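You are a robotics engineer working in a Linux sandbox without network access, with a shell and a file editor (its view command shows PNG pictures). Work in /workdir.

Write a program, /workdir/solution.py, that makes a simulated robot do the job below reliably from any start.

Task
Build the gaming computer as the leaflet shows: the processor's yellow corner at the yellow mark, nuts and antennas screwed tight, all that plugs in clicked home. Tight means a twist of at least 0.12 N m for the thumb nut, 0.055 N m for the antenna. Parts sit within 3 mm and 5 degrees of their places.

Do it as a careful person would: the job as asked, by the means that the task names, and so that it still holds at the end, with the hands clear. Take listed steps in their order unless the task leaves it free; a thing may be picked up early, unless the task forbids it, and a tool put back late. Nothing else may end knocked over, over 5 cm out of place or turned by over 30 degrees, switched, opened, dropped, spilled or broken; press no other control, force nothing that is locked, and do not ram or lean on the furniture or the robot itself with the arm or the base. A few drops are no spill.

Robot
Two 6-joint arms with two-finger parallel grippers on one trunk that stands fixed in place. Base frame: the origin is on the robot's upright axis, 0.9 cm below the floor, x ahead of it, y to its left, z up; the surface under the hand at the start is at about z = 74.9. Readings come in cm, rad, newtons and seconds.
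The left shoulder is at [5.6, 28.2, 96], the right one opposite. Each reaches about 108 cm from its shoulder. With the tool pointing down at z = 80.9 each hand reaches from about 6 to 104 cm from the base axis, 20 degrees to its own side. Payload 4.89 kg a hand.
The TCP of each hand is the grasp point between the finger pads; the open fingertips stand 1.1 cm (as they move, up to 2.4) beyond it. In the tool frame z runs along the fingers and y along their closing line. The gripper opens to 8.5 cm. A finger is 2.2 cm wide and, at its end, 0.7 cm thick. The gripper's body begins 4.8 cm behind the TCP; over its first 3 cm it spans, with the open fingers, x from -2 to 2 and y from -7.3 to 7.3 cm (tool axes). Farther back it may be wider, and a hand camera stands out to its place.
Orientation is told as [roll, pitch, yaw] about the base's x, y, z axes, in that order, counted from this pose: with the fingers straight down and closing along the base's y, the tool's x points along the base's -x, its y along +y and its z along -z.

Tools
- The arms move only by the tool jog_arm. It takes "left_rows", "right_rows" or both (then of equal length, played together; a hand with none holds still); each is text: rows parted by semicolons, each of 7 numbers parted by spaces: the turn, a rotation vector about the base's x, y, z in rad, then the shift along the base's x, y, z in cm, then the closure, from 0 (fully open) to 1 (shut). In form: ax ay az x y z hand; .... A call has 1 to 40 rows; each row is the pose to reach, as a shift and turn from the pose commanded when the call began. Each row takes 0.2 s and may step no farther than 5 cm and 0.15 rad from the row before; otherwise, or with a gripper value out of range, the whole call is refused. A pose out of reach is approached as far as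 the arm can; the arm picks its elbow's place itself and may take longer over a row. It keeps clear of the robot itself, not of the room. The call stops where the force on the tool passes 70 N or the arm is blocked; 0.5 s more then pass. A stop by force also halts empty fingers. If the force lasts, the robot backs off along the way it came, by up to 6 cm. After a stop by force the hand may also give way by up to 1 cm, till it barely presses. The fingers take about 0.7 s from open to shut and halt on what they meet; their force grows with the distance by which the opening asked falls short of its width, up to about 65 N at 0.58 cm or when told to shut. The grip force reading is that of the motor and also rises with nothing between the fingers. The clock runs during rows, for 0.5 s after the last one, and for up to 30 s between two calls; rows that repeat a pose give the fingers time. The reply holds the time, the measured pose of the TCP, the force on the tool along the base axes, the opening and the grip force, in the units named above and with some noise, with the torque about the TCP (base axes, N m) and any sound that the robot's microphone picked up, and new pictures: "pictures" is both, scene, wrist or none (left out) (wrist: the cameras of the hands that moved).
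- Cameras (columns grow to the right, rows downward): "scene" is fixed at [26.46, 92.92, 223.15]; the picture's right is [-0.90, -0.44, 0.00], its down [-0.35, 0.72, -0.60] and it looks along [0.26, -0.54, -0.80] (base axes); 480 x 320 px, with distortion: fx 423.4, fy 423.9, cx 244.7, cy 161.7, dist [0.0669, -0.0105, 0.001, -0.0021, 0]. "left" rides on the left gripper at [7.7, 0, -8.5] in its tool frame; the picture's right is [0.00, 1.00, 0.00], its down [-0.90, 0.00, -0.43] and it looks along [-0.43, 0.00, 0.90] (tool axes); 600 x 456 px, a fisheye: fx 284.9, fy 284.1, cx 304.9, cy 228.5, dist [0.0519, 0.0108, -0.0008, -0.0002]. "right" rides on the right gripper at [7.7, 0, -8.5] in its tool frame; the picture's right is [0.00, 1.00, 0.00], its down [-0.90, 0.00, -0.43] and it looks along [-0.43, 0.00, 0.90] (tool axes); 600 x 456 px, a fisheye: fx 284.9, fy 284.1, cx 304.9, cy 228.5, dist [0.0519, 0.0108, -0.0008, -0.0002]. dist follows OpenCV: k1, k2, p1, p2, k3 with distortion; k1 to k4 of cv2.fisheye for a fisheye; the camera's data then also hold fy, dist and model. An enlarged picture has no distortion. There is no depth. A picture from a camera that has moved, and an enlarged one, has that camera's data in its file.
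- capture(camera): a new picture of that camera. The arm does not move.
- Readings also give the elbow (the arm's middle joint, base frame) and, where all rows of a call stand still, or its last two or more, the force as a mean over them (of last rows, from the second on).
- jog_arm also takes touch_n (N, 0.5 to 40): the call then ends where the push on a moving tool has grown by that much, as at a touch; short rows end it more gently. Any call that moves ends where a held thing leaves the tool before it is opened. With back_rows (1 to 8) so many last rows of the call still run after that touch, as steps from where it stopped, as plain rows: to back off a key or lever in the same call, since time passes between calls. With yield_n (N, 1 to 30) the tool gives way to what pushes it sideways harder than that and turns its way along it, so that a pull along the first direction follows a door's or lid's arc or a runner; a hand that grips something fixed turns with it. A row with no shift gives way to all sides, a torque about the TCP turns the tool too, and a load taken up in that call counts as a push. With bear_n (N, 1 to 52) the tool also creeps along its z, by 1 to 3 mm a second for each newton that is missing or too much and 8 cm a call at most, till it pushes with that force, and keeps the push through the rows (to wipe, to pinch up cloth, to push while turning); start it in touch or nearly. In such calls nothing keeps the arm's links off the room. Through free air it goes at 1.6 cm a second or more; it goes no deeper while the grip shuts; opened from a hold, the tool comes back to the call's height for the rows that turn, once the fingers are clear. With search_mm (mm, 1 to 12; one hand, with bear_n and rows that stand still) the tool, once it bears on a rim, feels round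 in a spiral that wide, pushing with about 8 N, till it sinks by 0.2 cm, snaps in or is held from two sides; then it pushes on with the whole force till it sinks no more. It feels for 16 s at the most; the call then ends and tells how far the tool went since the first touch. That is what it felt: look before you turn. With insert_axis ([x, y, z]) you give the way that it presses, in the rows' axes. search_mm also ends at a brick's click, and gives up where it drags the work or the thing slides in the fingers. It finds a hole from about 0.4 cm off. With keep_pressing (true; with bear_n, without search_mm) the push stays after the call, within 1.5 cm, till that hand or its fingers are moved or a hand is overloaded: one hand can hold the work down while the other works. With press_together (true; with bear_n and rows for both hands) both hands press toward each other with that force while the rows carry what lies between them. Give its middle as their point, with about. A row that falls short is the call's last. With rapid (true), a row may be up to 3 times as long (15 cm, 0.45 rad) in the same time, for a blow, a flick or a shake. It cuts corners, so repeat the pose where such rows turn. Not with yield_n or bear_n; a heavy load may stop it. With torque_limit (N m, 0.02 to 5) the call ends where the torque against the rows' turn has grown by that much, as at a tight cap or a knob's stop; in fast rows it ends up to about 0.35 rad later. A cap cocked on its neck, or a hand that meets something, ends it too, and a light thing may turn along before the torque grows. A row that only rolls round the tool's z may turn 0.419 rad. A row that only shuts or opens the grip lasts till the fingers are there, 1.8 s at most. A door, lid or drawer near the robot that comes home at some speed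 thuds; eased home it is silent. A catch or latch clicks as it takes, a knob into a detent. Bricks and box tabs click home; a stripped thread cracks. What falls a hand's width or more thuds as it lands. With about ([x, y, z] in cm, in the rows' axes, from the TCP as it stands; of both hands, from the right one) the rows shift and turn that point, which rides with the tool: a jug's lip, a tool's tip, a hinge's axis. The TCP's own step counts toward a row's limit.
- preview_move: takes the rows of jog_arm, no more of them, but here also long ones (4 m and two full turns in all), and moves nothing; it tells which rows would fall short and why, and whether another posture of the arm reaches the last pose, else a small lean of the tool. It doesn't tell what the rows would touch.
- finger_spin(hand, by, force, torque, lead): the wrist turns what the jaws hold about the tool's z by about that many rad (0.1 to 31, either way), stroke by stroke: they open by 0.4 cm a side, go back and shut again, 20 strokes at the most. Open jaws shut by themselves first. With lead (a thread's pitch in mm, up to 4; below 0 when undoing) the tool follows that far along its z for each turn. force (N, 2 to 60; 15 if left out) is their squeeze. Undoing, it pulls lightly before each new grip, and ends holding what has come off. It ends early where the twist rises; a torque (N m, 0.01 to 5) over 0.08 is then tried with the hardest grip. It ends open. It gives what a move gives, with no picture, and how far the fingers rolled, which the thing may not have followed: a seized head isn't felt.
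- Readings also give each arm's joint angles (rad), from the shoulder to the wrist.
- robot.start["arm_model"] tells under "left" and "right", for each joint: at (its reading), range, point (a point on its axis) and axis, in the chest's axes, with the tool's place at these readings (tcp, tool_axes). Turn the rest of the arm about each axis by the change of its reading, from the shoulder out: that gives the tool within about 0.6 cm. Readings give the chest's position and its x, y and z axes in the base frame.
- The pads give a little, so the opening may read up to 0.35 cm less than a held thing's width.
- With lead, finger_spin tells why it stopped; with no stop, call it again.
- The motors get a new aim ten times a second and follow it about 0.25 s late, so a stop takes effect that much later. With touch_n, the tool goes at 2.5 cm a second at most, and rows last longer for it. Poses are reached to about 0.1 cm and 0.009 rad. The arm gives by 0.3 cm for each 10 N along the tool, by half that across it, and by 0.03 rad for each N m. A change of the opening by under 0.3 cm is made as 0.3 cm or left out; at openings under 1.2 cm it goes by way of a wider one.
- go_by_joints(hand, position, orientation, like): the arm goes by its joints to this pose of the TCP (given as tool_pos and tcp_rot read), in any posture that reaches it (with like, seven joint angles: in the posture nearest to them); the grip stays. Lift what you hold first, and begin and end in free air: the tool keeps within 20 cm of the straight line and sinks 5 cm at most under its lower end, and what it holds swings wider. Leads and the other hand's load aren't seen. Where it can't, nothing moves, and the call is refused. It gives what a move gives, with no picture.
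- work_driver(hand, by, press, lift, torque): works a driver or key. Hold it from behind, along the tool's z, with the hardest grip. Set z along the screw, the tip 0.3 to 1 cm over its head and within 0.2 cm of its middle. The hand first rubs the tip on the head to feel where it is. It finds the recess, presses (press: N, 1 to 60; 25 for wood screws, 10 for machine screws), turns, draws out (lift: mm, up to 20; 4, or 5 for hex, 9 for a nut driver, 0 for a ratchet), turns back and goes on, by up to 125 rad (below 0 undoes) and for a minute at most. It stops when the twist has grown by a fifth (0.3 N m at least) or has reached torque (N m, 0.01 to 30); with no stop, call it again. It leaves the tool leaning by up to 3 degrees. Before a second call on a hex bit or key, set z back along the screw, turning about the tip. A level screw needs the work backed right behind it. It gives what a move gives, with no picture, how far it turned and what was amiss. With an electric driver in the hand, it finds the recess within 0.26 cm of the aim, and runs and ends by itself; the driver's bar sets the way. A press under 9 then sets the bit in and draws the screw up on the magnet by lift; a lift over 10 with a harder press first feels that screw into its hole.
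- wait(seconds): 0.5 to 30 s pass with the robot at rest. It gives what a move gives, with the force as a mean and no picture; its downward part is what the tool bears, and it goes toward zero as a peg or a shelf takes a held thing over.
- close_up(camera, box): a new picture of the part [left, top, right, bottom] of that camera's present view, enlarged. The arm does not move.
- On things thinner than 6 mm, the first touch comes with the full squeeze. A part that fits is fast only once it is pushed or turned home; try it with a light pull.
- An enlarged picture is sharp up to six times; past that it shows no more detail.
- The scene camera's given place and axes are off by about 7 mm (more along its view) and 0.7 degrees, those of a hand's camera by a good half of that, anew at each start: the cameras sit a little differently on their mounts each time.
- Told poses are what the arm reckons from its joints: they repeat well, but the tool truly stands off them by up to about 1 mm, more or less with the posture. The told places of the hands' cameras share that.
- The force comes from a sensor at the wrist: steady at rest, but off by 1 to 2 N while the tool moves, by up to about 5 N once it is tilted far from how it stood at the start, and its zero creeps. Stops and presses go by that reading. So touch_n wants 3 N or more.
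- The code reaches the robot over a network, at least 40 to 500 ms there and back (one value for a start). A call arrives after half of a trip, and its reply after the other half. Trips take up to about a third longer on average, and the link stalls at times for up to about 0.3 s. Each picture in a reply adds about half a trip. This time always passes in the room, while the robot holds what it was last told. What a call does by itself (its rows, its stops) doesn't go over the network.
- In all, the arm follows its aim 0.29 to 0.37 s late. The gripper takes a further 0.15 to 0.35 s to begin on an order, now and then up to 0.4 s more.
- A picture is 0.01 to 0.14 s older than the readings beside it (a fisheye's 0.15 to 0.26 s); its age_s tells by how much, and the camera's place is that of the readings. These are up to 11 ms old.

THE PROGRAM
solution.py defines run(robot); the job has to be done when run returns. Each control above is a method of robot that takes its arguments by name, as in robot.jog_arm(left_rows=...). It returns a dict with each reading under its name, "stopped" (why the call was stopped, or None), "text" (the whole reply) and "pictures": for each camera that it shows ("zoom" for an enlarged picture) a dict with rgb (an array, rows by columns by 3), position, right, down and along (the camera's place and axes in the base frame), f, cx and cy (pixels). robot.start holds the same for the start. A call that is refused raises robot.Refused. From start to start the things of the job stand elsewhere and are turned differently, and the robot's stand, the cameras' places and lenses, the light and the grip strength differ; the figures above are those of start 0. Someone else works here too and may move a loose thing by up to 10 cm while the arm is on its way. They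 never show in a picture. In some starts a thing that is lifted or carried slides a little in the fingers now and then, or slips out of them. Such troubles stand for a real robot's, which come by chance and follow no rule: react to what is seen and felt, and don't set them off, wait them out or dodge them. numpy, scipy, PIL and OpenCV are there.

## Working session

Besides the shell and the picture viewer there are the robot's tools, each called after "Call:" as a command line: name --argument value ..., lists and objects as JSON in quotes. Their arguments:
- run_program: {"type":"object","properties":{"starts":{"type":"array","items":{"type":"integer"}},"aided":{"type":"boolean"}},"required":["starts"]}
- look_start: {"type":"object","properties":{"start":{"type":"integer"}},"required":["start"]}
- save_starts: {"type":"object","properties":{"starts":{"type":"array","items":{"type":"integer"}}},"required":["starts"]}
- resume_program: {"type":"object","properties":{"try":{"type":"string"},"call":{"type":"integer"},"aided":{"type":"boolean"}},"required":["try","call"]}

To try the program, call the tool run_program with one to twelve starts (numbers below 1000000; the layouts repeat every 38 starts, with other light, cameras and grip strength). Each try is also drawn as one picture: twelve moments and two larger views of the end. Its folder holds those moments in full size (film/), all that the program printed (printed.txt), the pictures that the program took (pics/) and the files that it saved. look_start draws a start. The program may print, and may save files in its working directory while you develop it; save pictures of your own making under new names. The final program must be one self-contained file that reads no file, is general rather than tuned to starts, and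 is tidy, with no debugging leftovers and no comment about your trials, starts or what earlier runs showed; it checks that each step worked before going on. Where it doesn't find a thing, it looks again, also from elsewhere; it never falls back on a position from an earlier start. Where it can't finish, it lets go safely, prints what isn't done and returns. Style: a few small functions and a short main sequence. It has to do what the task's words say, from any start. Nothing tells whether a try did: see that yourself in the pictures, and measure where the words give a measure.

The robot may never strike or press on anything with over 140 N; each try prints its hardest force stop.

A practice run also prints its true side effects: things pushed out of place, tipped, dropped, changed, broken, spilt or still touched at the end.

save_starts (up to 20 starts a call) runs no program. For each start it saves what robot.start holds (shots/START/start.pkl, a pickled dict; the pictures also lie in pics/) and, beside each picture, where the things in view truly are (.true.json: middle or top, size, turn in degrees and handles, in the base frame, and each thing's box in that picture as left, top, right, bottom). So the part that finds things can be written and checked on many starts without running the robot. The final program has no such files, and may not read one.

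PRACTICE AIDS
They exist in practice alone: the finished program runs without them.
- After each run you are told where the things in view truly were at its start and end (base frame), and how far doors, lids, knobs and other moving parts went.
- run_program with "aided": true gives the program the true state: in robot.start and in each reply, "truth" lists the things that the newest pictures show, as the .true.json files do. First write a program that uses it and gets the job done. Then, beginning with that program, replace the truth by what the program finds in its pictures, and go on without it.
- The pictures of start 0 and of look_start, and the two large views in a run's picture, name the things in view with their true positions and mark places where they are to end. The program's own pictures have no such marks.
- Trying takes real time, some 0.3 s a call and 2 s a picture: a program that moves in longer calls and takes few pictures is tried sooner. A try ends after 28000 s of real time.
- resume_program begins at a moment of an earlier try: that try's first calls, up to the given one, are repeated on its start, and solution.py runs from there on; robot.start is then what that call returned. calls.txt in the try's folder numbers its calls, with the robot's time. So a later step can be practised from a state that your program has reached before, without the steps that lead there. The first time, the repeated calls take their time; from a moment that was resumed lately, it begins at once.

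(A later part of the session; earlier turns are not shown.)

View /workdir/runs/049_start2400/film.png

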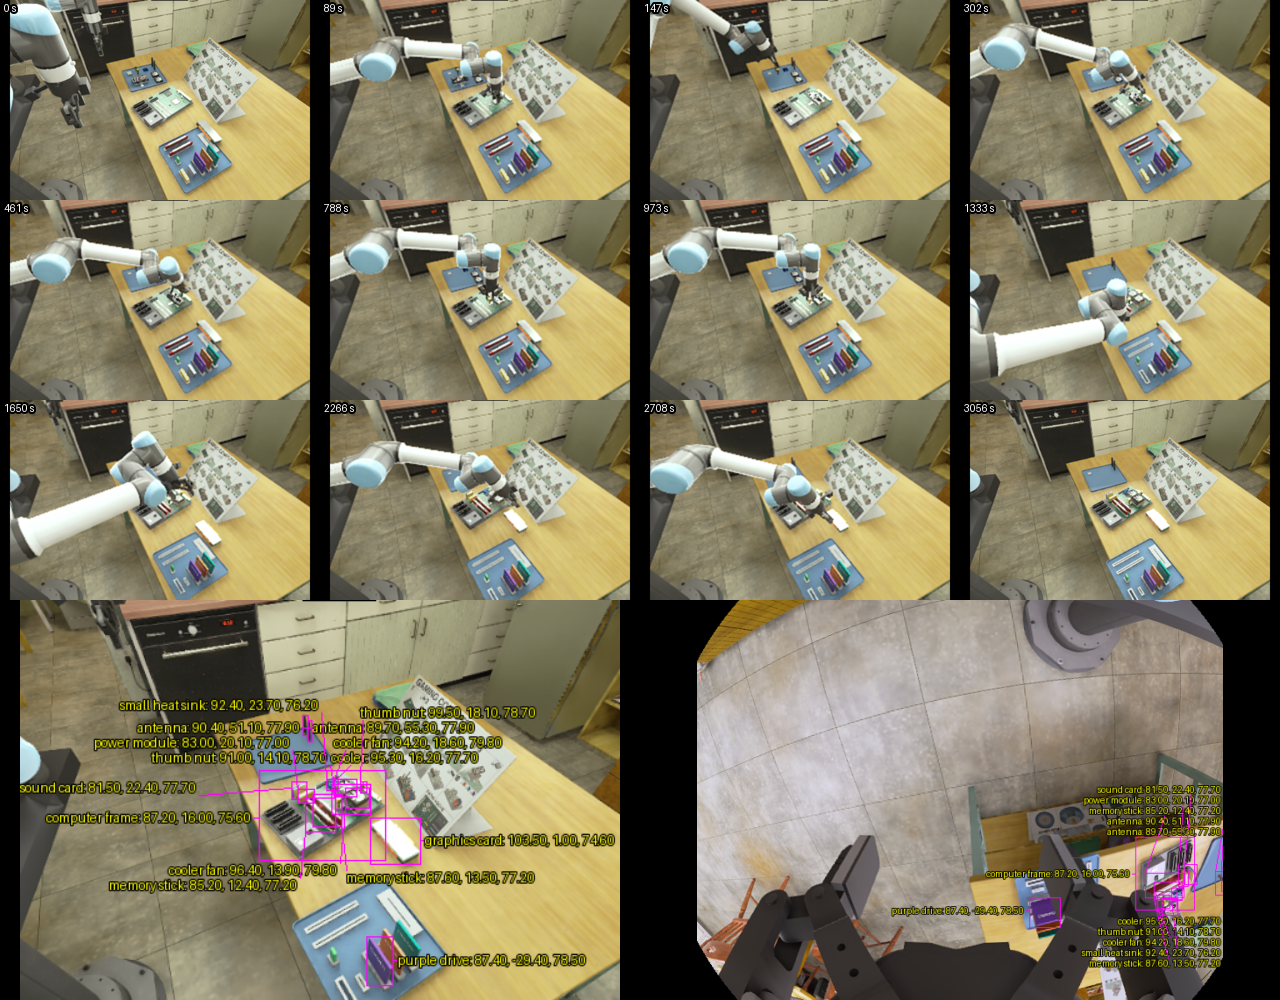

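```bash
cd /workdir && cp solution.py dev/solution_049.py && rm -rf dev/src_049 && cp -r src dev/src_049 && cat src/h_track.py src/i_moves.py
```

```text
# ------------------------------------------------------------------------------------------------ keeping track

def judged(bench, views, thing, guess, sigma, axes=None):
    """A score for how well the pictures show a thing near a guess, and its pose there."""
    place, share = placed(views, thing.shape, guess, sigma, bench.obstacles(thing)[1:], axes)
    return share + likeness(views, thing.shape, place[None], 0.05, 900)[0] / 4, place


def watch(bench, views, thing, sigma, least=0.55):
    """Moves a thing's model onto its pictures, if they show it near where it was."""
    score, place = judged(bench, views, thing, thing.pose, sigma)
    if score < (0.55 if thing is bench.frame else 1.2):
        wide = judged(bench, views, thing, thing.pose, np.multiply(sigma, 4))
        score, place = wide if wide[0] > score + 0.12 else (score, place)
    thing.lost = score < least
    if thing.lost:
        raise Trouble(f"the {thing.name} is not where it was")
    bench.move(thing, place)


def watch_frame(bench, arm, doubt, *close):
    """Sees where the frame is now, in a picture of all of it and in any closer ones. The more parts it bears,
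    the less of it shows."""
    views = [*close, bench.look(arm, corners(bench.frame.solids))]
    least = 0.15 if close else 0.34 - 0.007 * sum(part.fast for part in bench.parts)
    watch(bench, views, bench.frame, [doubt, doubt, 0.02, 0, 0, doubt / 15], least)


def mottle(bench, view, part, place):
    """How much the colour varies along a telltale of a part at this pose; NaN if the picture shows none."""
    blockers = np.concatenate([view.blockers, bench.obstacles(part), carry(place, part.shape.cores)])
    for points in (apply(place, telltale * part.scale) for telltale in part.kind.telltales):
        pixels = view.pixels(apply(inv(view.pose), points))
        if view.shows(pixels).all() and not hidden(points, view.pose[:3, 3], blockers).any():
            columns, rows = np.rint(pixels).astype(int).T
            return norm(view.image[rows, columns].std(0))
    return np.nan


def yellowness(view, points):
    columns, rows = np.rint(np.clip(view.pixels(apply(inv(view.pose), points)), 0, view.size - 1)).astype(int).T
    return np.percentile(hue_plane(view.rgb[rows, columns])[0] @ [0.96, 0.29], 75)


def corner_turn(bench, views, processor, place):
    """How far round from this pose the pictures show the processor's yellow corner; None if none shows it."""
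    angles, finds = np.arange(4) * np.pi / 2, [(0.18, None)]
    for view in views:
        if unit(view.pose[:3, 3] - place[:3, 3]) @ place[:3, 2] > 0.2:
            score, seen = judged(bench, [view], processor, place, [0.1, 0.1, 0.1, 0.01, 0.01, 0.01])
            yellow = [yellowness(view, apply(T, YELLOW_CORNER * processor.scale)) for T in seen @ yawed(angles)]
            finds.append((np.diff(sorted(yellow))[-1] * (score > 0.45), angles[np.argmax(yellow)]))
    return max(finds, key=lambda find: find[0])[1]


def showing_corner(bench, views, processor):
    """These pictures if they show the processor's yellow corner, else such pictures from other sides."""
    others = (views_of(bench, processor.centre, 5, (distance, distance)) for distance in (22, 30))
    for pictures in itertools.chain([views], others):
        if corner_turn(bench, pictures, processor, processor.pose) is not None:
            return pictures
    raise Trouble("its yellow corner is not to be seen")


def right_way(bench, views, part, place):
    """This pose of a part, or the one turned from it at which its yellow corner or its telltale is seen."""
    if part.kind is PROCESSOR:
        angle = corner_turn(bench, views, part, place)
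        return place @ yawed(angle) if angle else place
    seen = np.array([[mottle(bench, view, part, T) for T in (place, place @ part.flip)] for view in views])
    here, there = seen[np.isfinite(seen).all(1)].sum(0)
    return place @ part.flip if there > 3 * here + 0.4 else place


def check_way(bench, views, part):
    place = right_way(bench, views, part, part.pose)
    if place is not part.pose and (part.strayed or part.tries or part.kind is PROCESSOR):
        bench.move(part, place)
        if part.holder in bench.arms:
            part.holder.update_grip()
        raise Trouble("it lies another way round")


def check_corner(bench, arm, part):
    """Looks for the yellow corner of a held processor that has strayed, for it may have lain on its face."""
    if part.kind is PROCESSOR and part.strayed:
        check_way(bench, [bench.look(arm, corners(part.solids), 2)], part)


def in_grip(bench, arm, view, guess, doubt):
    """The score and pose of the held part near a guess; it can shift and turn along the pads."""
    return judged(bench, [view], arm.load, guess, doubt * np.array([1, 0.1, 1, 0.05, 0.25, 0.05]), arm.pads)


def between_pads(arm, places):
    """At which of these poses the held part would still be between the pads."""
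    space = carry(arm.pads, box(-1.1, 1.1, -0.1, 0.1, -3, 1)[None])
    return clearance(carry(places, arm.load.shape.solids[:2]), space, 0.2) < 0.1


def side_view(bench, arm):
    """A picture of the held part from the other hand, as squarely on the pads as can be; else from its own."""
    part, other, radius = arm.load, bench.other(arm), 0.55 * norm(arm.load.size) + 2
    tools = np.concatenate([bench.viewpoints(other, part.centre, distance, 1.3) for distance in (26, 36, 52)])
    points, body = apply(part.pose, part.shape.skin[::3, 0]), arm.body
    merits = [abs(unit(eye - part.centre) @ arm.tool[:3, 1]) - hidden(points, eye, body).mean()
              - norm(eye - part.centre) / 100 for eye in (tools @ other.mount)[:, :3, 3]]
    other.opening = WIDEST
    for tool in tools[np.argsort(merits)[::-1][:4]]:
        try:
            bench.travel(other, tool)
            return bench.look(other, [part.centre], radius)
        except Trouble:
            continue
        finally:
            bench.park(other)
    return bench.look(arm, [part.centre], radius)


def seen_from_aside(bench, arm):
    """The pose of the held part as a side view shows it."""
    part, view, sigma = arm.load, side_view(bench, arm), [0.12, 0.03, 0.12, 0.005, 0.02, 0.005]
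    slid = RANDOM.uniform(-1, 1, (20000, 6)) * [4, 0, 3, 0, 1.6, 0] * RANDOM.uniform(0.2, 1, (20000, 1))
    guesses = arm.pads @ about(0 * X, slid) @ inv(arm.pads) @ part.pose
    guesses = guesses[between_pads(arm, guesses)]
    guess = search([view], part.shape, guesses, [0.4, 0.05, 0.4, 0, 0.08, 0, 0], axes=arm.pads)[0][0]
    here, there = (judged(bench, [view], part, T, sigma, arm.pads) for T in (part.pose, guess))
    score, place = there if there[0] > here[0] + 0.1 and between_pads(arm, there[1][None])[0] else here
    if score < 0.45:
        raise Trouble("it is not to be made out in the fingers")
    place = pose(arm.tool[:3, 1] * (arm.tool[:3, 1] @ (part.centre - apply(place, part.middle)))) @ place
    moved = np.any(np.greater(gap(place, part.pose), (0.25, 0.015)))
    return right_way(bench, [view], part, place if moved else part.pose)


def watch_load(bench, arm):
    """Sees how the part lies between the pads; returns how well the hand's own camera shows it."""
    part = arm.load
    check_corner(bench, arm, part)
    view = bench.look(arm, corners(part.solids), 2.5)
    score, place = in_grip(bench, arm, view, part.pose, 0.1)
    end_on = part.size[2] > 4 and abs(unit(part.centre - view.pose[:3, 3]) @ part.pose[:3, 2]) > 0.985
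    edge_on = arm.grip.width < 0.1 * part.size.max()
    if score < 0.75 or end_on or edge_on or part.tries:
        guess = seen_from_aside(bench, arm)
        score, place = in_grip(bench, arm, view, guess, 0.05)
        place = place if score > 0.4 and np.all(np.less(gap(place, guess), (0.3, 0.03))) else guess
    bench.move(part, place)
    if np.any(np.greater(gap(arm.grip.tool, inv(arm.hold)), (0.4, 0.1))):
        arm.update_grip()
        raise Trouble("it has slid in the fingers", cost=2)
    return score


def views_of(bench, point, radius, distances):
    """Pictures of all within a radius of a point, from these distances and from different sides."""
    arm, views = bench.nearest(point), []
    bench.park(bench.other(arm))
    for tool in spread_out(bench, arm, point, distances):
        bench.travel(arm, tool)
        if not arm.load and arm.opening < WIDEST:
            arm.jaws(WIDEST)
        views.append(bench.look(arm, [point], radius))
    return views


def refind(bench, holder):
    """Finds the frame or a tray anew, with all that is in it."""
    views, span, foot = views_of(bench, holder.centre, 24, (42,)), np.arange(-12, 13, 2), holder.pose[:3, 3]
    shape = joined(holder.shape, *(part.shape.moved(inv(holder.pose) @ part.pose) for part in bench.parts
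                                   if part.holder is holder and not part.lost))
    guesses = pose(foot) @ upright(span, span, 0, np.arange(-5, 6) * 0.15) @ pose(-foot) @ holder.pose
    places, scores = search(views, shape, guesses, [1, 1, 0, 0, 0, 0.06, 0])
    if scores[0] < 0.9:
        raise Trouble(f"the {holder.name} is not to be seen")
    bench.move(holder, placed(views, shape, places[0], [0.2, 0.2, 0, 0, 0, 0.01])[0])
    holder.lost = holder.jostled = False


def resting(part):
    """The part on each of the sides that it can rest on, with its middle over the origin."""
    turns = pose(turn=np.pi / 2 * np.array([0 * X, X, 2 * X, -X, Y, -Y])) @ pose(-part.middle)
    heights = abs(turns[:, 2, :3]) @ part.size
    steady = (heights < 2.4 * heights.min()) & (np.arange(6) < (3 if part.kind.torque else 6)) | (np.arange(6) == 0)
    return (pose(np.outer(heights / 2, Z)) @ turns)[steady]


def dropped(bench, part, places):
    """These poses of a part, each let down onto the known surfaces and leaned till it lies low."""
    low, cell, span = places[:, :3, 3].mean(0) - 25, 0.25, np.arange(200)
    relief = np.array([bench.ground(low + cell * (column * X + np.outer(span, Y)), part) for column in span])
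    points = part.shape.edges[np.linspace(0, len(part.shape.edges) - 1, 50).astype(int), 0] - part.middle
    middles, turns = places[:, :3] @ np.r_[part.middle, 1], places @ pose(part.middle)
    turns[:, :3, 3], middles[:, 2] = 0, np.inf
    for lean in (0, 0.3, 0.3, 0.3, 0.2, 0.2, 0.2, 0.1, 0.1, 0.1):
        leaned = pose(turn=lean * RANDOM.normal(size=middles.shape) * [1, 1, 0]) @ turns
        x, y, z = np.tensordot(leaned[:, :3, :3], points, (2, 1)).swapaxes(0, 1)
        columns, rows = ((middles[:, :2] - low[:2]).T[..., None] + [x, y]) / cell + 0.5
        heights = (relief[columns.astype(int), rows.astype(int)] - z).max(1)
        lower = heights < middles[:, 2]
        turns[lower], middles[lower, 2] = leaned[lower], heights[lower]
    return pose(middles) @ turns @ pose(-part.middle)


def credible(bench, views, part, guess):
    """The score and pose of a loose part near a guess; the score is less where other things would hide it."""
    score, place = judged(bench, views, part, guess, [0.3, 0.3, 0.3, 0.05, 0.05, 0.05], guess @ pose(part.middle))
    points, normals = carry(place, part.shape.skin).swapaxes(0, 1)
    shown = [np.average(~hidden(points, eye, bench.obstacles(part)), weights=np.maximum(dot(eye - points, normals), 0))
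             for eye in (view.pose[:3, 3] for view in views)]
    return score * min(0.2 + 1.2 * np.mean(shown), 1), place


def spot(bench, views, part, middle, radius):
    """The likeliest pose of a part that rests somewhere near a point, out of the best on each patch of ground."""
    step = np.clip(np.sort(part.size)[1] / 3, 0.9, 1.8)
    span, jitter = np.arange(-radius, radius + step, step), [step / 2, step / 2, 0.3, 0.15, 0.15, 0.12, 0]
    guesses = upright(middle[0] + span, middle[1] + span, 0, np.arange(24) * np.pi / 12)
    guesses = guesses[norm(guesses[:, :2, 3] - middle[:2]) < radius, None] @ resting(part)
    guesses = dropped(bench, part, guesses.reshape(-1, 4, 4))
    points = guesses[:, :3] @ np.r_[part.middle, 1]
    on_frame = (abs(apply(inv(bench.frame.pose), points)) < bench.frame.size / 2)[:, :2].all(1)
    patches = np.rint((points - middle) / radius * 1.5) @ [2, 6, 0] + on_frame
    finds = [credible(bench, views, part, search(views, part.shape, guesses[patches == patch], jitter)[0][0])
             for patch in set(patches)]
    return max(finds, key=lambda find: find[0])[1]


def sharpen(bench, views, part, guess):
    """The score and pose of the best fit near a rough guess, or near a turn of it that takes up the same room."""
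    turns = Rotation.create_group("O").as_rotvec()
    turns = about(part.middle, np.c_[0 * turns, turns][np.argsort(norm(turns))])
    alike = (abs(np.log(abs(turns[:, :3, :3]) @ part.size / part.size)) < 0.05).all(1)
    steady, finds = ((guess @ turns)[:, 2, :3] @ resting(part)[:, 2, :3].T).max(1), []
    for turn in turns[alike & (steady > steady[0] - 0.1)]:
        rough = search(views, part.shape, (guess @ turn)[None], [0.4, 0.4, 0.3, 0.07, 0.07, 0.05, 0], 600)[0][0]
        finds += [credible(bench, views, part, T) for T in (rough, guess @ turn)]
    scores, places = map(np.array, zip(*finds))
    return finds[(scores + likeness(views, part.shape, places, 0.05, 900) / 2).argmax()]


def views_for(bench, part, point, radius, distance):
    """Two pictures in which to look for a part, with the others of its kind left out."""
    views = views_of(bench, point, radius + norm(part.size) / 2, (distance, distance))
    twins = [other.solids for other in bench.parts if other.kind is part.kind and other is not part]
    for view in views:
        view.blockers = np.concatenate([view.blockers, *twins])
    return views


def stayed(part, place):
    return norm(apply(place, part.middle) - part.centre) < 0.5 and place[:3, 2] @ part.pose[:3, 2] > 0.998


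def best_find(bench, part, middle):
    """The score and pose of what looks most like a part around a point."""
    views = views_for(bench, part, middle, 11, 36)
    score, place = credible(bench, views, part, part.pose)
    if score < 1:
        elsewhere = sharpen(bench, views, part, spot(bench, views, part, middle, 13))
        score, place = elsewhere if elsewhere[0] > score + 0.12 else (score, place)
    if score > 0.4:
        views += views_for(bench, part, apply(place, part.middle), 1.5, 21)
        score, place = sharpen(bench, views[2:], part, place)
    place = max(place, place @ part.flip, key=lambda T: 2 * T[2, 2] + T[:3, 1] @ part.pose[:3, 1])
    place = right_way(bench, views, part, place)
    return score + 0.35 * (score > 0.55 and stayed(part, place)), place


def locate(bench, part):
    """Finds a part: first where it was, then ever farther off."""
    if part.holder:
        refind(bench, part.holder)
    table = bench.frame.pose[2, 3]
    last = np.r_[part.centre[:2], table + 2]
    others = upright(np.arange(66, 112, 15), np.arange(-64, 65, 16), table + 2, 0)[:, :3, 3]
    others = sorted(others[bench.inland(others, 20) > -4], key=lambda point: norm(point - last))
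    finds = []
    for middle in [last, last, *others]:
        finds.append(best_find(bench, part, middle))
        score, place = max(finds, key=lambda find: find[0])
        if score > max(0.9 - 0.06 * len(finds), part.kind.sure):
            break
    if score < 0.56:
        raise Trouble("it is nowhere to be seen", cost=20)
    settle_on(bench, part, place)


def settle_on(bench, part, place):
    """Notes where a part was found, and in what."""
    if stayed(part, place) and part.holder in bench.trays and part.kind is not GRAPHICS_CARD:
        alike = place @ yawed(np.arange(4) * np.pi / 2)
        part.pose = alike[gap(alike, part.pose)[1].argmin()]
    else:
        part.pose, part.strayed = place, True
        part.holder = bench.frame if part.seated else None
    part.lost = False


# ---------------------------------------------------------------------------------------------------- planning

@dataclass
class Move:
    """What an arm does next with a part: the grip that it takes, if any, a skill and where that leads."""
    cost: float
    arm: Arm
    grip: Grips
    skill: callable
    goal: tuple


def first_grips(bench, part, arm, grips):
    """The grips by which an arm can take a part where it is, or the one by which it holds it.

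    At its seat the fingertips may come down on the rim."""
    if part.holder in bench.arms:
        return replace(arm.grip, cost=np.float64(0))[None] if part.holder is arm else grips[:0]
    turns = part.turns if part.kind.torque else part.turns[:1]
    places = pose(0.3 * (part.offset[0] < 0.3) * Z) @ part.pose @ turns
    costs = grip_costs(arm, grips, places, bench.obstacles(part)) + part.whim(len(grips))
    return cheapest(replace(grips, tool=turns[costs.argmin(0)] @ grips.tool), costs)


def seat_costs(bench, part, arm, grips):
    """What the grips cost at the seat, for each turn in which the part fits; the leaflet's turn is preferred."""
    seats = pose(0.2 * Z) @ part.home @ part.turns
    costs = grip_costs(arm, grips, seats, bench.obstacles(part)) + np.where(grips.mounts, 0, np.inf)
    costs[1:] += 0 if part.kind.torque else 3 if part.kind.clicks else 12
    return costs


def mountings(bench, part, starts):
    for arm, grips in starts.items():
        costs = seat_costs(bench, part, arm, grips)
        if np.isfinite(costs).any():
            turn, grip = np.unravel_index(costs.argmin(), costs.shape)
            yield Move(costs.min(), arm, grips[grip], mount, (part.turns[turn],))


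def free_places(bench, part):
    """Poses in which a part could stand on the table or on the floor of a tray."""
    points = bench.scattered(2)
    points[:, 2] = bench.ground(points, part)
    points = points[points[:, 2] < bench.frame.pose[2, 3] + 0.6]
    places = pose(points) @ yawed(RANDOM.uniform(-np.pi, np.pi, len(points)))
    x, y, _ = part.size / 2 + 1
    return places[clearance(carry(places, box(-x, x, -y, y, 0.2, 12)[None]), bench.obstacles(part), 0.2) > 0.1][:150]


def relays(bench, part, starts, ends):
    """Setting a part down on its foot where it can be taken anew for mounting."""
    foot = part.shape.solids[part.shape.solids[:, 0, 2].argmin()]
    places = free_places(bench, part)
    if len(places) and 2 * norm(foot[1:3]).min() > 0.12 * part.size[2]:
        obstacles = bench.obstacles(part)
        onward = np.hstack([grip_costs(arm, grips.some(60), places, obstacles) for arm, grips in ends.items()])
        for arm, grips in starts.items():
            grips = grips.some(60)
            costs = grip_costs(arm, grips, places, obstacles) + onward.min(1, initial=np.inf)[:, None] + 3
            if np.isfinite(costs).any():
                place, grip = np.unravel_index(costs.argmin(), costs.shape)
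                yield Move(costs.min(), arm, grips[grip], set_down, (places[place],))


def passing_costs(givers, takers):
    """What it costs to pass a part from each giver's grip to each taker's; infinite where the hands would meet."""
    def swept(grips):
        return np.concatenate([carry(grips.tool @ pose(-back * Z), grips.hands()[:, 4:]) for back in (0, 5)], 1)

    if not len(givers) or not len(takers):
        return np.full((1, len(givers)), np.inf)
    hands = swept(givers)
    room = np.array([clearance(hands, hand, 3) for hand in swept(takers)])
    return np.where(room > 0.7, takers.cost[:, None] + givers.cost + 4 + 0.7 * (3 - room) ** 2, np.inf)


def meeting(bench, part, giver, given, taken):
    """A pose of the part over the table at which both hands can hold it with ease; None if there is none."""
    arms, count = (giver, bench.other(giver)), 8000
    points = RANDOM.uniform([62, -20, 14], [86, 20, 28], (count, 3)) + bench.frame.pose[2, 3] * Z
    places = pose(points, Rotation.random(count, RANDOM).as_rotvec()) @ pose(-part.middle)
    strain = 0.02 * points[:, 2] + 0.2 * np.maximum(7 - bench.inland(points), 0)
    for arm, grip in zip(arms, (given, taken)):
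        strain += (arm.posture(places @ grip.tool)[:, 3:] - [0.6, 0, 0]) ** 2 @ [1, 1.5, 0.08]
        for back in (0, 10):
            strain[arm.spare(places @ grip.tool @ pose(-back * Z)) < 5] = np.inf
    places = places[np.argsort(strain)[:min(np.isfinite(strain).sum(), 80)]]
    for place in places:
        a, b = (arm.solids(place @ grip.tool @ pose([0 * Z, -7 * Z]), gripper(grip.width + SLACK))
                for arm, grip in zip(arms, (given, taken)))
        links = np.minimum(clearance(a[:, -7:], b[0], 4), clearance(b[:, -7:], a[0], 4))
        if links.min() >= 4 and clearance(np.concatenate([a, b]), bench.obstacles(part), 3).min() >= 3:
            return place
    return None


def handovers(bench, part, starts, ends):
    """Passing a part to the other hand, which mounts it or passes it back."""
    takers = {arm: grips.some(40) for arm, grips in ends.items()}
    for _ in range(3):
        for arm, grips in starts.items():
            givers, taken = grips.some(60), takers[bench.other(arm)]
            costs = passing_costs(givers, taken)
            for index in np.argsort(costs, axis=None)[:min(np.isfinite(costs).sum(), 4)]:
                taker, giver = np.unravel_index(index, costs.shape)
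                place = meeting(bench, part, arm, givers[giver], taken[taker])
                if place is not None:
                    yield Move(costs[taker, giver], arm, givers[giver], hand_over, (taken[taker], place))
                    break
        between = grips_of(part).some(120)
        takers = {arm: cheapest(between, passing_costs(between, takers[bench.other(arm)].some(12))).some(30)
                  for arm in bench.arms}


def slides_freely(bench, thing, places, *but):
    room = clearance(carry(places[::3], thing.shape.solids), bench.obstacles(thing, *but)[1:], 0.4)
    return room[1:].min() > min(room[0], 0.2) - 0.15 and bench.inland(apply(places[-1], thing.middle), 30) > 2


def swivels(bench, part, place):
    """Pinching a part that rests at a place askew, with jaws that come wide open, and turning it toward the arm."""
    grips = grips_of(part)[from_above(place @ grips_of(part).tool)]
    obstacles = np.concatenate([bench.obstacles(part), carry(place, part.shape.solids)])
    for arm, angle in itertools.product(bench.arms, (0.05, -0.05, 0.18, -0.18, 0.3, -0.3, 0.42, -0.42)):
        places = about((place @ grips.tool)[:, :3, 3], np.r_[0 * Z, angle * Z]) @ place
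        wide = replace(grips, tool=places @ grips.tool, width=np.minimum(grips.width + 9 * abs(angle), WIDEST - 0.2))
        costs = grip_costs(arm, wide, np.eye(4)[None], obstacles)[0] + 30 * angle ** 2 + 8 * abs(angle) / grips.bite
        if np.isfinite(costs).any():
            grip, steps = wide[costs.argmin()], np.arange(0, abs(angle) + 0.3, 0.08)
            motion = about(grip.tool[:3, 3], np.outer(steps, np.r_[0 * Z, np.sign(angle) * Z]))
            free = np.isfinite(grip_costs(arm, grip[None], motion, bench.obstacles(part)))
            motion = motion[:np.append(free, False).argmin()]
            if len(motion) > 3 and slides_freely(bench, part, motion @ place):
                opening = min(grip.width + SLACK, WIDEST)
                yield Move(costs.min(), arm, None, shove, (opening, motion @ grip.tool, motion[-1] @ place))


def fingertips_on(bench, arm, part, inward):
    """Ways to set the shut fingertips just over a part: best near its middle, with room for the arm to sink."""
    middle, axes, halves = part.solids[0, 0], unit(part.solids[0, 1:]), np.maximum(norm(part.solids[0, 1:]) - 1, 0)
    points = middle + np.clip(np.outer((0.3, 1.3, 30), axes @ inward), -halves, halves) @ axes
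    tips = pokes(points * [1, 1, 0] + (part.top + 0.3) * Z)
    on_top, sunk = grip_costs(arm, tips, pose([-0.3 * Z, -1.5 * Z]), bench.obstacles(part))
    return cheapest(tips, on_top[None] + 12 * np.isinf(sunk)).some(60)


def pulls(bench, part):
    """Drawing a part along under the fingertips: to where it can be pinched, or else toward the arm."""
    arm, obstacles = bench.nearest(part.centre), bench.obstacles(part)
    inward = unit((arm.base - part.centre) * [1, 1, 0])
    tips = fingertips_on(bench, arm, part, inward)
    for angle, length in itertools.product(np.arange(24) * np.pi / 12, (1.5, 2.7, 4, 6, 8)) if len(tips) else ():
        motion = pose(np.outer(np.linspace(0, length, 7), apply(yawed(angle), inward)))
        costs, places = grip_costs(arm, tips, pose(-0.3 * Z) @ motion[::3], obstacles).max(0), motion @ part.pose
        if np.isfinite(costs).any() and slides_freely(bench, part, places):
            onward = [swivel.cost + 3 + 0.1 * length for swivel in swivels(bench, part, places[-1])]
            cost = min([13 - 0.4 * length * np.cos(angle), *onward]) + costs.min() / 30
            yield Move(cost, arm, None, pull, (motion @ tips.tool[costs.argmin()], places[-1]))


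def drags(bench, tray, shift, cost):
    """Pulling a tray along the table by one of its narrow stands."""
    grips = Grips.of(row for stand in tray.shape.solids[5:] if norm(stand[1:3]).min() < 1.8
                     for row in side_grips(stand, norm(stand[1:3]).argmin(), Z, 0.55, 0, True))
    places = pose(np.linspace(0 * Z, shift, 7)) @ tray.pose
    for arm in bench.arms if slides_freely(bench, tray, places, *bench.parts) else ():
        costs = grip_costs(arm, grips, places[::3], bench.obstacles(tray)).max(0)
        if np.isfinite(costs).any():
            grip = grips[costs.argmin()]
            goal = tray, grip.width + SLACK, places @ grip.tool, places[-1]
            yield Move(cost + costs.min() / 10, arm, None, drag, goal)


def ways_to_free(bench, part):
    """Turning a part that no hand can take; else drawing it along, or pulling the tray beside it away."""
    moves = list(swivels(bench, part, part.pose))
    if part.setbacks or not any(move.cost < 7 for move in moves):
        moves += pulls(bench, part)
        for tray, angle in itertools.product(bench.trays, (0, 0.5, -0.5)):
            away = apply(yawed(angle), tray.centre - part.centre) * [1, 1, 0]
            if 12 < norm(away) < 30 and norm(tray.aside) < 7:
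                moves += drags(bench, tray, 4.5 * unit(away), 11 + abs(angle))
    return moves


def ways_back(bench, tray):
    """Pulling a tray back to its place, or as near to it as there is room."""
    for share, angle in itertools.product((1, 0.75, 0.5), (0, 0.3, -0.3)):
        yield from drags(bench, tray, apply(yawed(angle), -share * tray.aside), 5 * (abs(angle) - share))


def ways_to_seat(bench, part):
    """The first moves of the ways to bring a part into its seat, as far as it pays to look for them."""
    grips = grips_of(part)
    mounting = grips[grips.mounts]
    moves = list(mountings(bench, part, {arm: first_grips(bench, part, arm, mounting) for arm in bench.arms}))
    if not any(move.cost < 7 for move in moves):
        starts = {arm: first_grips(bench, part, arm, grips) for arm in bench.arms}
        ends = {arm: cheapest(mounting, seat_costs(bench, part, arm, mounting)) for arm in bench.arms}
        moves += relays(bench, part, starts, ends)
        if not any(move.cost < 9 for move in moves):
            moves += handovers(bench, part, starts, ends)
        if not moves and part.holder not in bench.arms and sum(map(len, starts.values())) < 40:
            moves += ways_to_free(bench, part)
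    return moves
```

```bash
cd /workdir && cat src/j_skills.py src/k_main.py
```

```text
# ------------------------------------------------------------------------------------------------------ skills

STIFF = 0.05


def hover(bench, arm, tool):
    """Goes to where the hand and its load are clear of all that may stand under a pose."""
    bench.park(bench.other(arm))
    low = corners(carry(tool @ arm.hold, arm.load.shape.solids) if arm.load else carry(tool, gripper(arm.opening)))
    bench.travel(arm, arm.above(tool, max(bench.frame.pose[2, 3] + 12 - low[:, 2].min(), 7)))


def approach(bench, arm, part, grip):
    """Looks at a part twice on the way to just above a grip."""
    arm.opening = grip.width + SLACK
    hover(bench, arm, part.pose @ grip.tool)
    tilt = 0.002 if part.holder else 0.02
    far = bench.look(arm, corners(part.solids), 2)
    watch(bench, [far], part, [0.2, 0.2, 0.03, tilt, tilt, 0.02])
    tool = part.pose @ grip.tool
    up = unit(Z - tool[:3, 1] * tool[2, 1])
    depth = part.top - corners(carry(tool, gripper(arm.opening)[:4]))[:, 2].min()
    bench.travel(arm, arm.above(pose(depth * up) @ tool, 2))
    near = bench.look(arm, corners(part.solids))
    watch(bench, [near], part, [0.06, 0.06, 0.04, tilt, tilt, 0.01])
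    check_way(bench, [far, near], part)
    arm.line(pose((depth + 0.4) * up) @ part.pose @ grip.tool)


def enter(arm, part, grip):
    """Goes from just outside a grip into it; where the bite is small, until the fingertips touch."""
    goal, shallow = part.pose @ grip.tool, grip.bite < 0.5
    arm.line(goal @ pose(0.2 * shallow * Z), step=0.1 if shallow else 0.4, touch_n=4)
    if gap(arm.tool, goal)[0] > 0.3:
        raise Trouble("the fingers met something on the way to it")


def close_on(arm, part, grip):
    enter(arm, part, grip)
    arm.jaws(grip.width - 0.25 if grip.bite < 0.5 else 0)
    if not arm.holds(grip):
        arm.jaws(max(grip.width, arm.width) + SLACK)
        raise Trouble("the jaws did not get it")
    part.holder, arm.load, arm.grip, arm.hold = arm, part, grip, inv(arm.tool) @ part.pose
    arm.hold[1, 3] -= apply(arm.hold, grip.tool[:3, 3])[1]


def lift(arm, part, grip):
    try:
        close_on(arm, part, grip)
    finally:
        arm.shift(3 * Z, step=0.6)


def set_down(bench, arm, part, place):
    hover(bench, arm, place @ inv(arm.hold))
    watch_load(bench, arm)
    bench.travel(arm, pose(Z) @ place @ inv(arm.hold))
    arm.shift(-1.3 * Z, step=0.1, touch_n=4)
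    if (part.pose - place)[2, 3] > 0.35:
        arm.shift(2 * Z)
        raise Trouble("something lies where it was to be set down")
    arm.let_go(None)
    arm.shift(3 * Z, step=0.8)


def lay_down(bench, arm):
    """Lowers the held part onto the freest spot, however it lies in the fingers, and lets go."""
    points = bench.scattered(6)
    tools, columns = pose(points + 20 * Z) @ DOWN, carry(pose(points), box(-1, 1, -1, 1, 0, 12)[None])
    room = clearance(columns, bench.obstacles(arm.load, *bench.trays)[1:], 15)
    bench.park(bench.other(arm))
    bench.travel(arm, tools[(room * (arm.spare(tools) > 0)).argmax()])
    arm.shift(-20 * Z, step=0.6, touch_n=4)
    arm.let_go(None)
    arm.shift(8 * Z, step=0.8)


def hand_over(bench, giver, part, grip, place):
    taker = bench.other(giver)
    bench.park(taker)
    bench.travel(giver, place @ inv(giver.hold))
    watch_load(bench, giver)
    taker.opening, outside = grip.width + SLACK, part.pose @ grip.tool @ pose(-7 * Z)
    bench.travel(taker, outside)
    try:
        check_corner(bench, taker, part)
        close_on(taker, part, grip)
    except Trouble:
        taker.line(outside)
        raise
    giver.let_go(taker)
    giver.line(giver.aim @ pose(-7 * Z), step=1)


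def reach_down(bench, arm, thing, opening, tools):
    """Goes to the first of the poses by which a thing is to be slid; returns them, moved to where it is seen."""
    arm.opening, planned = opening, thing.pose
    hover(bench, arm, tools[0])
    watch(bench, [bench.look(arm, corners(thing.solids), 2)], thing, [0.2, 0.2, 0, 0, 0, 0.02], least=0.35)
    tools = thing.pose @ inv(planned) @ tools
    bench.travel(arm, arm.above(tools[0], 3))
    if arm.line(tools[0], step=0.4, touch_n=4) and gap(arm.tool, tools[0])[0] > 0.25:
        arm.line(arm.above(arm.aim, 4))
        raise Trouble("the fingers met something on the way to it")
    thing.holder, thing.lost = None, True
    for tray in bench.trays:
        if clearance(thing.solids[None], tray.solids, 1)[0] < 1:
            tray.lost = tray.jostled = True
    return tools


def pull(bench, arm, part, tools, place):
    """Slides a part to a place under the fingertips, which bear on it lightly."""
    tools = reach_down(bench, arm, part, 0, tools)
    weight = 6 + min(part.setbacks, 5) + arm.force[2]
    try:
        arm.shift((part.centre[2] - part.top - 0.3) * Z, step=0.06, touch_n=3)
        touching = arm.tool
        arm.press(weight)
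        if gap(arm.tool, touching)[0] > 0.5:
            raise Trouble("it gave way under the fingertips")
        arm.bear(tools[1:] @ inv(tools[0]) @ arm.aim, weight)
        part.pose = place
    finally:
        arm.shift(1.5 * Z, step=0.5, rest=2)
        arm.aim = arm.tool
        arm.line(arm.above(arm.aim, 4))
    watch(bench, [bench.look(arm, corners(part.solids), 2)], part, [0.2, 0.2, 0.1, 0.02, 0.02, 0.03], least=0.35)
    part.lost = True


def shove(bench, arm, thing, opening, tools, place):
    """Slides a thing to a place, pinched between jaws that come open."""
    tools = reach_down(bench, arm, thing, opening, tools)
    arm.jaws(0)
    if not arm.jog(tools[1:], touch_n=15):
        bench.move(thing, place)
    arm.jaws(opening)
    arm.line(arm.above(arm.aim, 4))


def drag(bench, arm, part, tray, *how):
    """Pulls a tray away from a part, which may go along if it leans on it, or back to its place."""
    part.lost = not part.fast
    shove(bench, arm, tray, *how)


def line_up(bench, arm, part, turn):
    """Brings the held part just over the mouth of its seat; a little aside, if it keeps missing that."""
    def over(height):
        return pose((part.kind.mouth + height) * Z) @ part.home @ turn @ inv(arm.hold)

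    hover(bench, arm, over(0))
    watch_frame(bench, arm, 0.25)
    seen = watch_load(bench, arm)
    bench.travel(arm, arm.above(over(0), 1.5))
    view = bench.look(arm, corners(part.solids), 2.5)
    watch_frame(bench, arm, 0.06, view)
    if part.base is not bench.frame:
        watch(bench, [view], part.base, [0.07, 0.07, 0, 0, 0, 0.005], least=0)
    score, place = in_grip(bench, arm, view, part.pose, 0.05)
    if score < min(seen - 0.25, 0.4):
        raise Trouble("it has slid in the fingers")
    bench.move(part, place if score > 0.45 else part.pose)
    arm.line(over(0.8), rest=2)
    arm.aim = arm.tool
    arm.line(pose(0.15 * (part.tries > 1) * unit(RANDOM.normal(size=3) * [1, 1, 0])) @ over(0.4))


def push_in(arm, part):
    """Pushes the held part into its seat, and home if the grip bears that; tells whether it may be let go.

    A tall part that hasn't clicked may stand beside its seat and would topple, so it is given a second try."""
    clicks, kind, light = arm.clicks, part.kind, float(np.clip(5 + arm.force[2], 3, 10))
    arm.press(light)
    if arm.clicks == clicks and part.offset[1] > kind.mouth - 0.3:
        arm.press(light, circling=0.42 if part.tries else 0.28)
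    if arm.clicks == clicks:
        arm.press(22 if kind.clicks else 9)
    height = part.offset[1]
    for force in (37, 52) if kind.clicks and height < kind.rests + 0.15 else ():
        if arm.clicks == clicks and force < 1.3 * arm.squeeze and part.offset[1] > -0.15:
            arm.press(force)
    arm.ease_off()
    doubtful = kind.clicks and part.size[2] > 3 and not part.tries
    return arm.clicks > clicks or height < kind.rests + min(0.03 * part.tries, 0.12) and not doubtful


def mount(bench, arm, part, turn):
    """Puts the held part into its seat."""
    line_up(bench, arm, part, turn)
    clicks, went_in = arm.clicks, push_in(arm, part)
    part.tries += 1
    if not went_in:
        arm.shift(2.5 * Z, step=0.6)
        raise Trouble("it does not go into its seat")
    arm.let_go(bench.frame)
    part.pose, part.fast = part.home @ turn, part.kind.clicks and arm.clicks > clicks
    inspect(bench, arm, part)


def inspect(bench, arm, part):
    """Lifts the hand off a part and, unless that has clicked home, sees whether it is in its seat."""
    depth = part.top - corners(arm.body[:4])[:, 2].min()
    arm.shift((max(depth, 0) + 0.6) * Z, step=0.8)
    arm.line(arm.above(arm.aim, 1.5))
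    if part.fast and part.kind.clicks:
        return
    view = bench.look(arm, corners(part.solids), 3)
    watch_frame(bench, arm, 0.2, view)
    seat = part.pose
    watch(bench, [view], part, [0.08, 0.08, 0.2, 0.025, 0.025, 0.015])
    if not part.seated:
        raise Trouble("it does not sit right")
    part.pose = seat
    check_way(bench, showing_corner(bench, [view], part) if part.kind is PROCESSOR else [view], part)
    if not part.kind.clicks and not part.kind.torque:
        part.fast = True


def press_home(bench, part):
    """Presses on a part in its seat with the shut fingertips; unless it clicks, it is left to be mounted anew."""
    tips = pokes([part.size[2] * Z])
    costs = {arm: grip_costs(arm, tips, part.home[None], bench.obstacles(part))[0] for arm in bench.arms}
    arm = min(costs, key=lambda each: costs[each].min())
    if np.isinf(costs[arm].min()):
        raise Trouble("no finger reaches its top")
    tool, clicks, arm.opening = tips.tool[costs[arm].argmin()], arm.clicks, 0
    hover(bench, arm, part.home @ tool)
    watch_frame(bench, arm, 0.2)
    bench.travel(arm, pose(Z) @ part.home @ tool)
    for force in (20, 36, 52):
        if arm.clicks == clicks:
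            arm.press(force)
    for _ in range(3):
        if arm.clicks == clicks and 45 < arm.force[2] < 64:
            arm.shift(-0.35 * Z, step=0.05, rest=4)
    arm.ease_off()
    part.fast = arm.clicks > clicks
    inspect(bench, arm, part)
    if not part.fast:
        part.holder = None


def widest_sweep(bench, part):
    """The arm, the first grip and the angle of the best clockwise stroke about a part on its stud."""
    grips, options = grips_of(part)[grips_of(part).mounts], []
    for arm in bench.arms:
        costs = worst = grip_costs(arm, grips, part.pose @ part.turns, bench.obstacles(part))
        for steps in range(1, 14):
            worst = np.maximum(worst, np.roll(costs, steps, 0))
            turn, grip = np.unravel_index(worst.argmin(), worst.shape)
            first = replace(grips[grip], tool=part.turns[turn] @ grips.tool[grip])
            options.append((worst.min() + 25 / steps + part.whim(), arm, first, steps * 2 * np.pi / len(part.turns)))
    cost, *sweep = min(options, key=lambda option: option[0])
    if np.isinf(cost):
        raise Trouble("no hand has the room to turn it")
    return sweep


def pinch(arm, grip, squeeze):
    arm.jaws(grip.width - squeeze)
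    if not arm.holds(grip):
        raise Trouble("the jaws did not get it")


def brisk_stroke(arm, part, grip, sweep):
    """Turns a part through one stroke and goes back with open jaws. Returns the angle, and STIFF if it may be so.

    A stop by torque turns the part back a little and may be a false alarm, so it is no sign of tightness."""
    angles = np.linspace(0, sweep, int(sweep / 0.12) + 2)
    tools = part.pose @ yawed(-angles) @ grip.tool
    pinch(arm, grip, 0.33)
    stopped = arm.jog(pose(-0.08 * Z) @ [*tools[1:], tools[-1], tools[-1]], torque_limit=part.kind.torque + 0.16)
    loaded, reached = arm.twist(part.centre), gap(tools, arm.tool)[1].argmin()
    arm.jaws(grip.width + SLACK)
    stiff = bool(stopped) or loaded - arm.twist(part.centre) > STIFF
    arm.jog([*tools[reached::-1], tools[0]])
    return angles[reached], STIFF * stiff


def gentle_stroke(arm, part, grip, sweep, squeeze):
    """Turns a part step by step, with a pause whenever the twist is well over tight, and goes back with open jaws.

    Returns the angle, and the most twist borne for three steps less what the sensor reads there on the way back."""
    def twist_at(angle, sunk):
        arm.jog([pose(-sunk * Z) @ part.pose @ yawed(-angle) @ grip.tool] * 2)
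        return arm.twist(part.centre)

    steps, angles, twists = np.arange(15), [0], [arm.twist(part.centre)]
    pinch(arm, grip, squeeze)
    for _ in steps[1:]:
        angles.append(min(angles[-1] + 0.06 * (twists[-1] - twists[0] < part.kind.torque + 0.16), sweep))
        twists.append(twist_at(angles[-1], 0.08))
    arm.jaws(grip.width + SLACK)
    idle = np.polyval(np.polyfit(steps[::-2], [twist_at(angle, 0) for angle in angles[::-2]], 2), steps)
    return angles[-1], np.convolve(twists - idle, np.ones(3) / 3, "valid").max()


def tight(kind, turned, twists):
    """Whether most of the last strokes bore more than the twist asked; the fewer they are, the more it has to be.

    Till the whole thread has surely been run down, only a twist far beyond the sensor's error counts."""
    if turned < kind.thread:
        return min(twists[-2:]) > kind.torque + 0.125
    return any(statistics.median_low(twists[-count:]) > kind.torque + 0.14 / count ** 0.7
               for count in range(2, len(twists) + 1, 2))


def screw_tight(bench, part):
    """Turns a part down its stud, and more gently with an ever firmer grip once it gets stiff."""
    part.pose = pose(0.15 * Z) @ part.home
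    arm, grip, sweep = widest_sweep(bench, part)
    arm.opening, squeeze, turned, twists = grip.width + SLACK, 0.33, 0, [0]
    hover(bench, arm, part.pose @ grip.tool)
    watch_frame(bench, arm, 0.25)
    bench.travel(arm, pose((grip.bite + 0.8) * Z) @ part.pose @ grip.tool)
    try:
        enter(arm, part, grip)
        while not tight(part.kind, turned, twists):
            if len(twists) > 50 + 70 / sweep:
                raise Trouble("it does not get tight", cost=25)
            if twists[-1] >= STIFF or len(twists) % 6 == 0:
                angle, twist = gentle_stroke(arm, part, grip, sweep, squeeze)
            else:
                angle, twist = brisk_stroke(arm, part, grip, sweep)
            turned += angle
            twists.append(twist)
            squeeze += 0.08 * (twist >= STIFF or turned > part.kind.thread)
    finally:
        arm.opening = grip.width + SLACK
        inspect(bench, arm, part)
    part.fast = True


# --------------------------------------------------------------------------------------------------------- job

def perform(bench, part, moves):
    """Carries out the cheapest of these moves."""
    move = min(moves, key=lambda each: each.cost + part.whim(), default=None)
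    if move is None:
        raise Trouble("no way to move it was found")
    if move.grip is not None and part.holder is not move.arm:
        approach(bench, move.arm, part, move.grip)
        lift(move.arm, part, move.grip)
    move.skill(bench, move.arm, part, *move.goal)


def advance(bench, part):
    """Takes a part one move nearer to being fast in its seat, and then puts back what had to make room.

    A fallen part that gives trouble may lean on the others of its step, so these are mounted first."""
    lost = [holder for holder in (bench.frame, *bench.trays) if holder.lost]
    alike = [other for other in bench.parts if other.holder in bench.trays and np.allclose(other.size, part.size)]
    if lost:
        refind(bench, lost[0])
    elif part.fast:
        perform(bench, part, ways_back(bench, bench.displaced()))
    elif part.lost and part.holder in bench.arms:
        lay_down(bench, part.holder)
    elif part.setbacks > 2 and not part.holder and alike:
        install(bench, alike[0])
    elif part.lost:
        locate(bench, part)
    elif part.holder is bench.frame and part.kind.torque:
        screw_tight(bench, part)
    elif part.holder is bench.frame and part.kind.clicks:
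        press_home(bench, part)
    else:
        perform(bench, part, ways_to_seat(bench, part))


def install(bench, part):
    patience, fumbles = 70, 0
    while patience >= 0 and (not part.fast or bench.displaced()):
        try:
            advance(bench, part)
            patience -= 1
        except (Trouble, bench.robot.Refused) as trouble:
            print(f"Trying the {part.name} again: {trouble}")
            fumbles = (fumbles + 1) % 5 if part.holder in bench.arms else 0
            part.lost = not part.fast and not fumbles
            part.setbacks += 1
            bench.frame.lost |= part.setbacks == 3
            patience -= getattr(trouble, "cost", 4)
    if not part.fast:
        raise Trouble(f"the {part.name} could not be mounted")


def clear_hands(bench):
    for arm in bench.arms:
        try:
            if arm.load:
                lay_down(bench, arm)
            bench.park(arm)
        except (Trouble, bench.robot.Refused) as trouble:
            print(f"Clearing the {arm.side} hand: {trouble}")


def run(robot):
    bench = Bench(robot)
    try:
        look_around(bench)
        for part in bench.parts:
            install(bench, part)
        print("The computer is built" + (", but a tray is not back in its place." if bench.displaced() else "."))
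    except (Trouble, robot.Refused) as trouble:
        mounted = [part.name for part in bench.parts if part.fast]
        print(f"Stopped: {trouble}. Not done:", ", ".join(step[0] for step in STEPS if step[0] not in mounted))
    clear_hands(bench)
```

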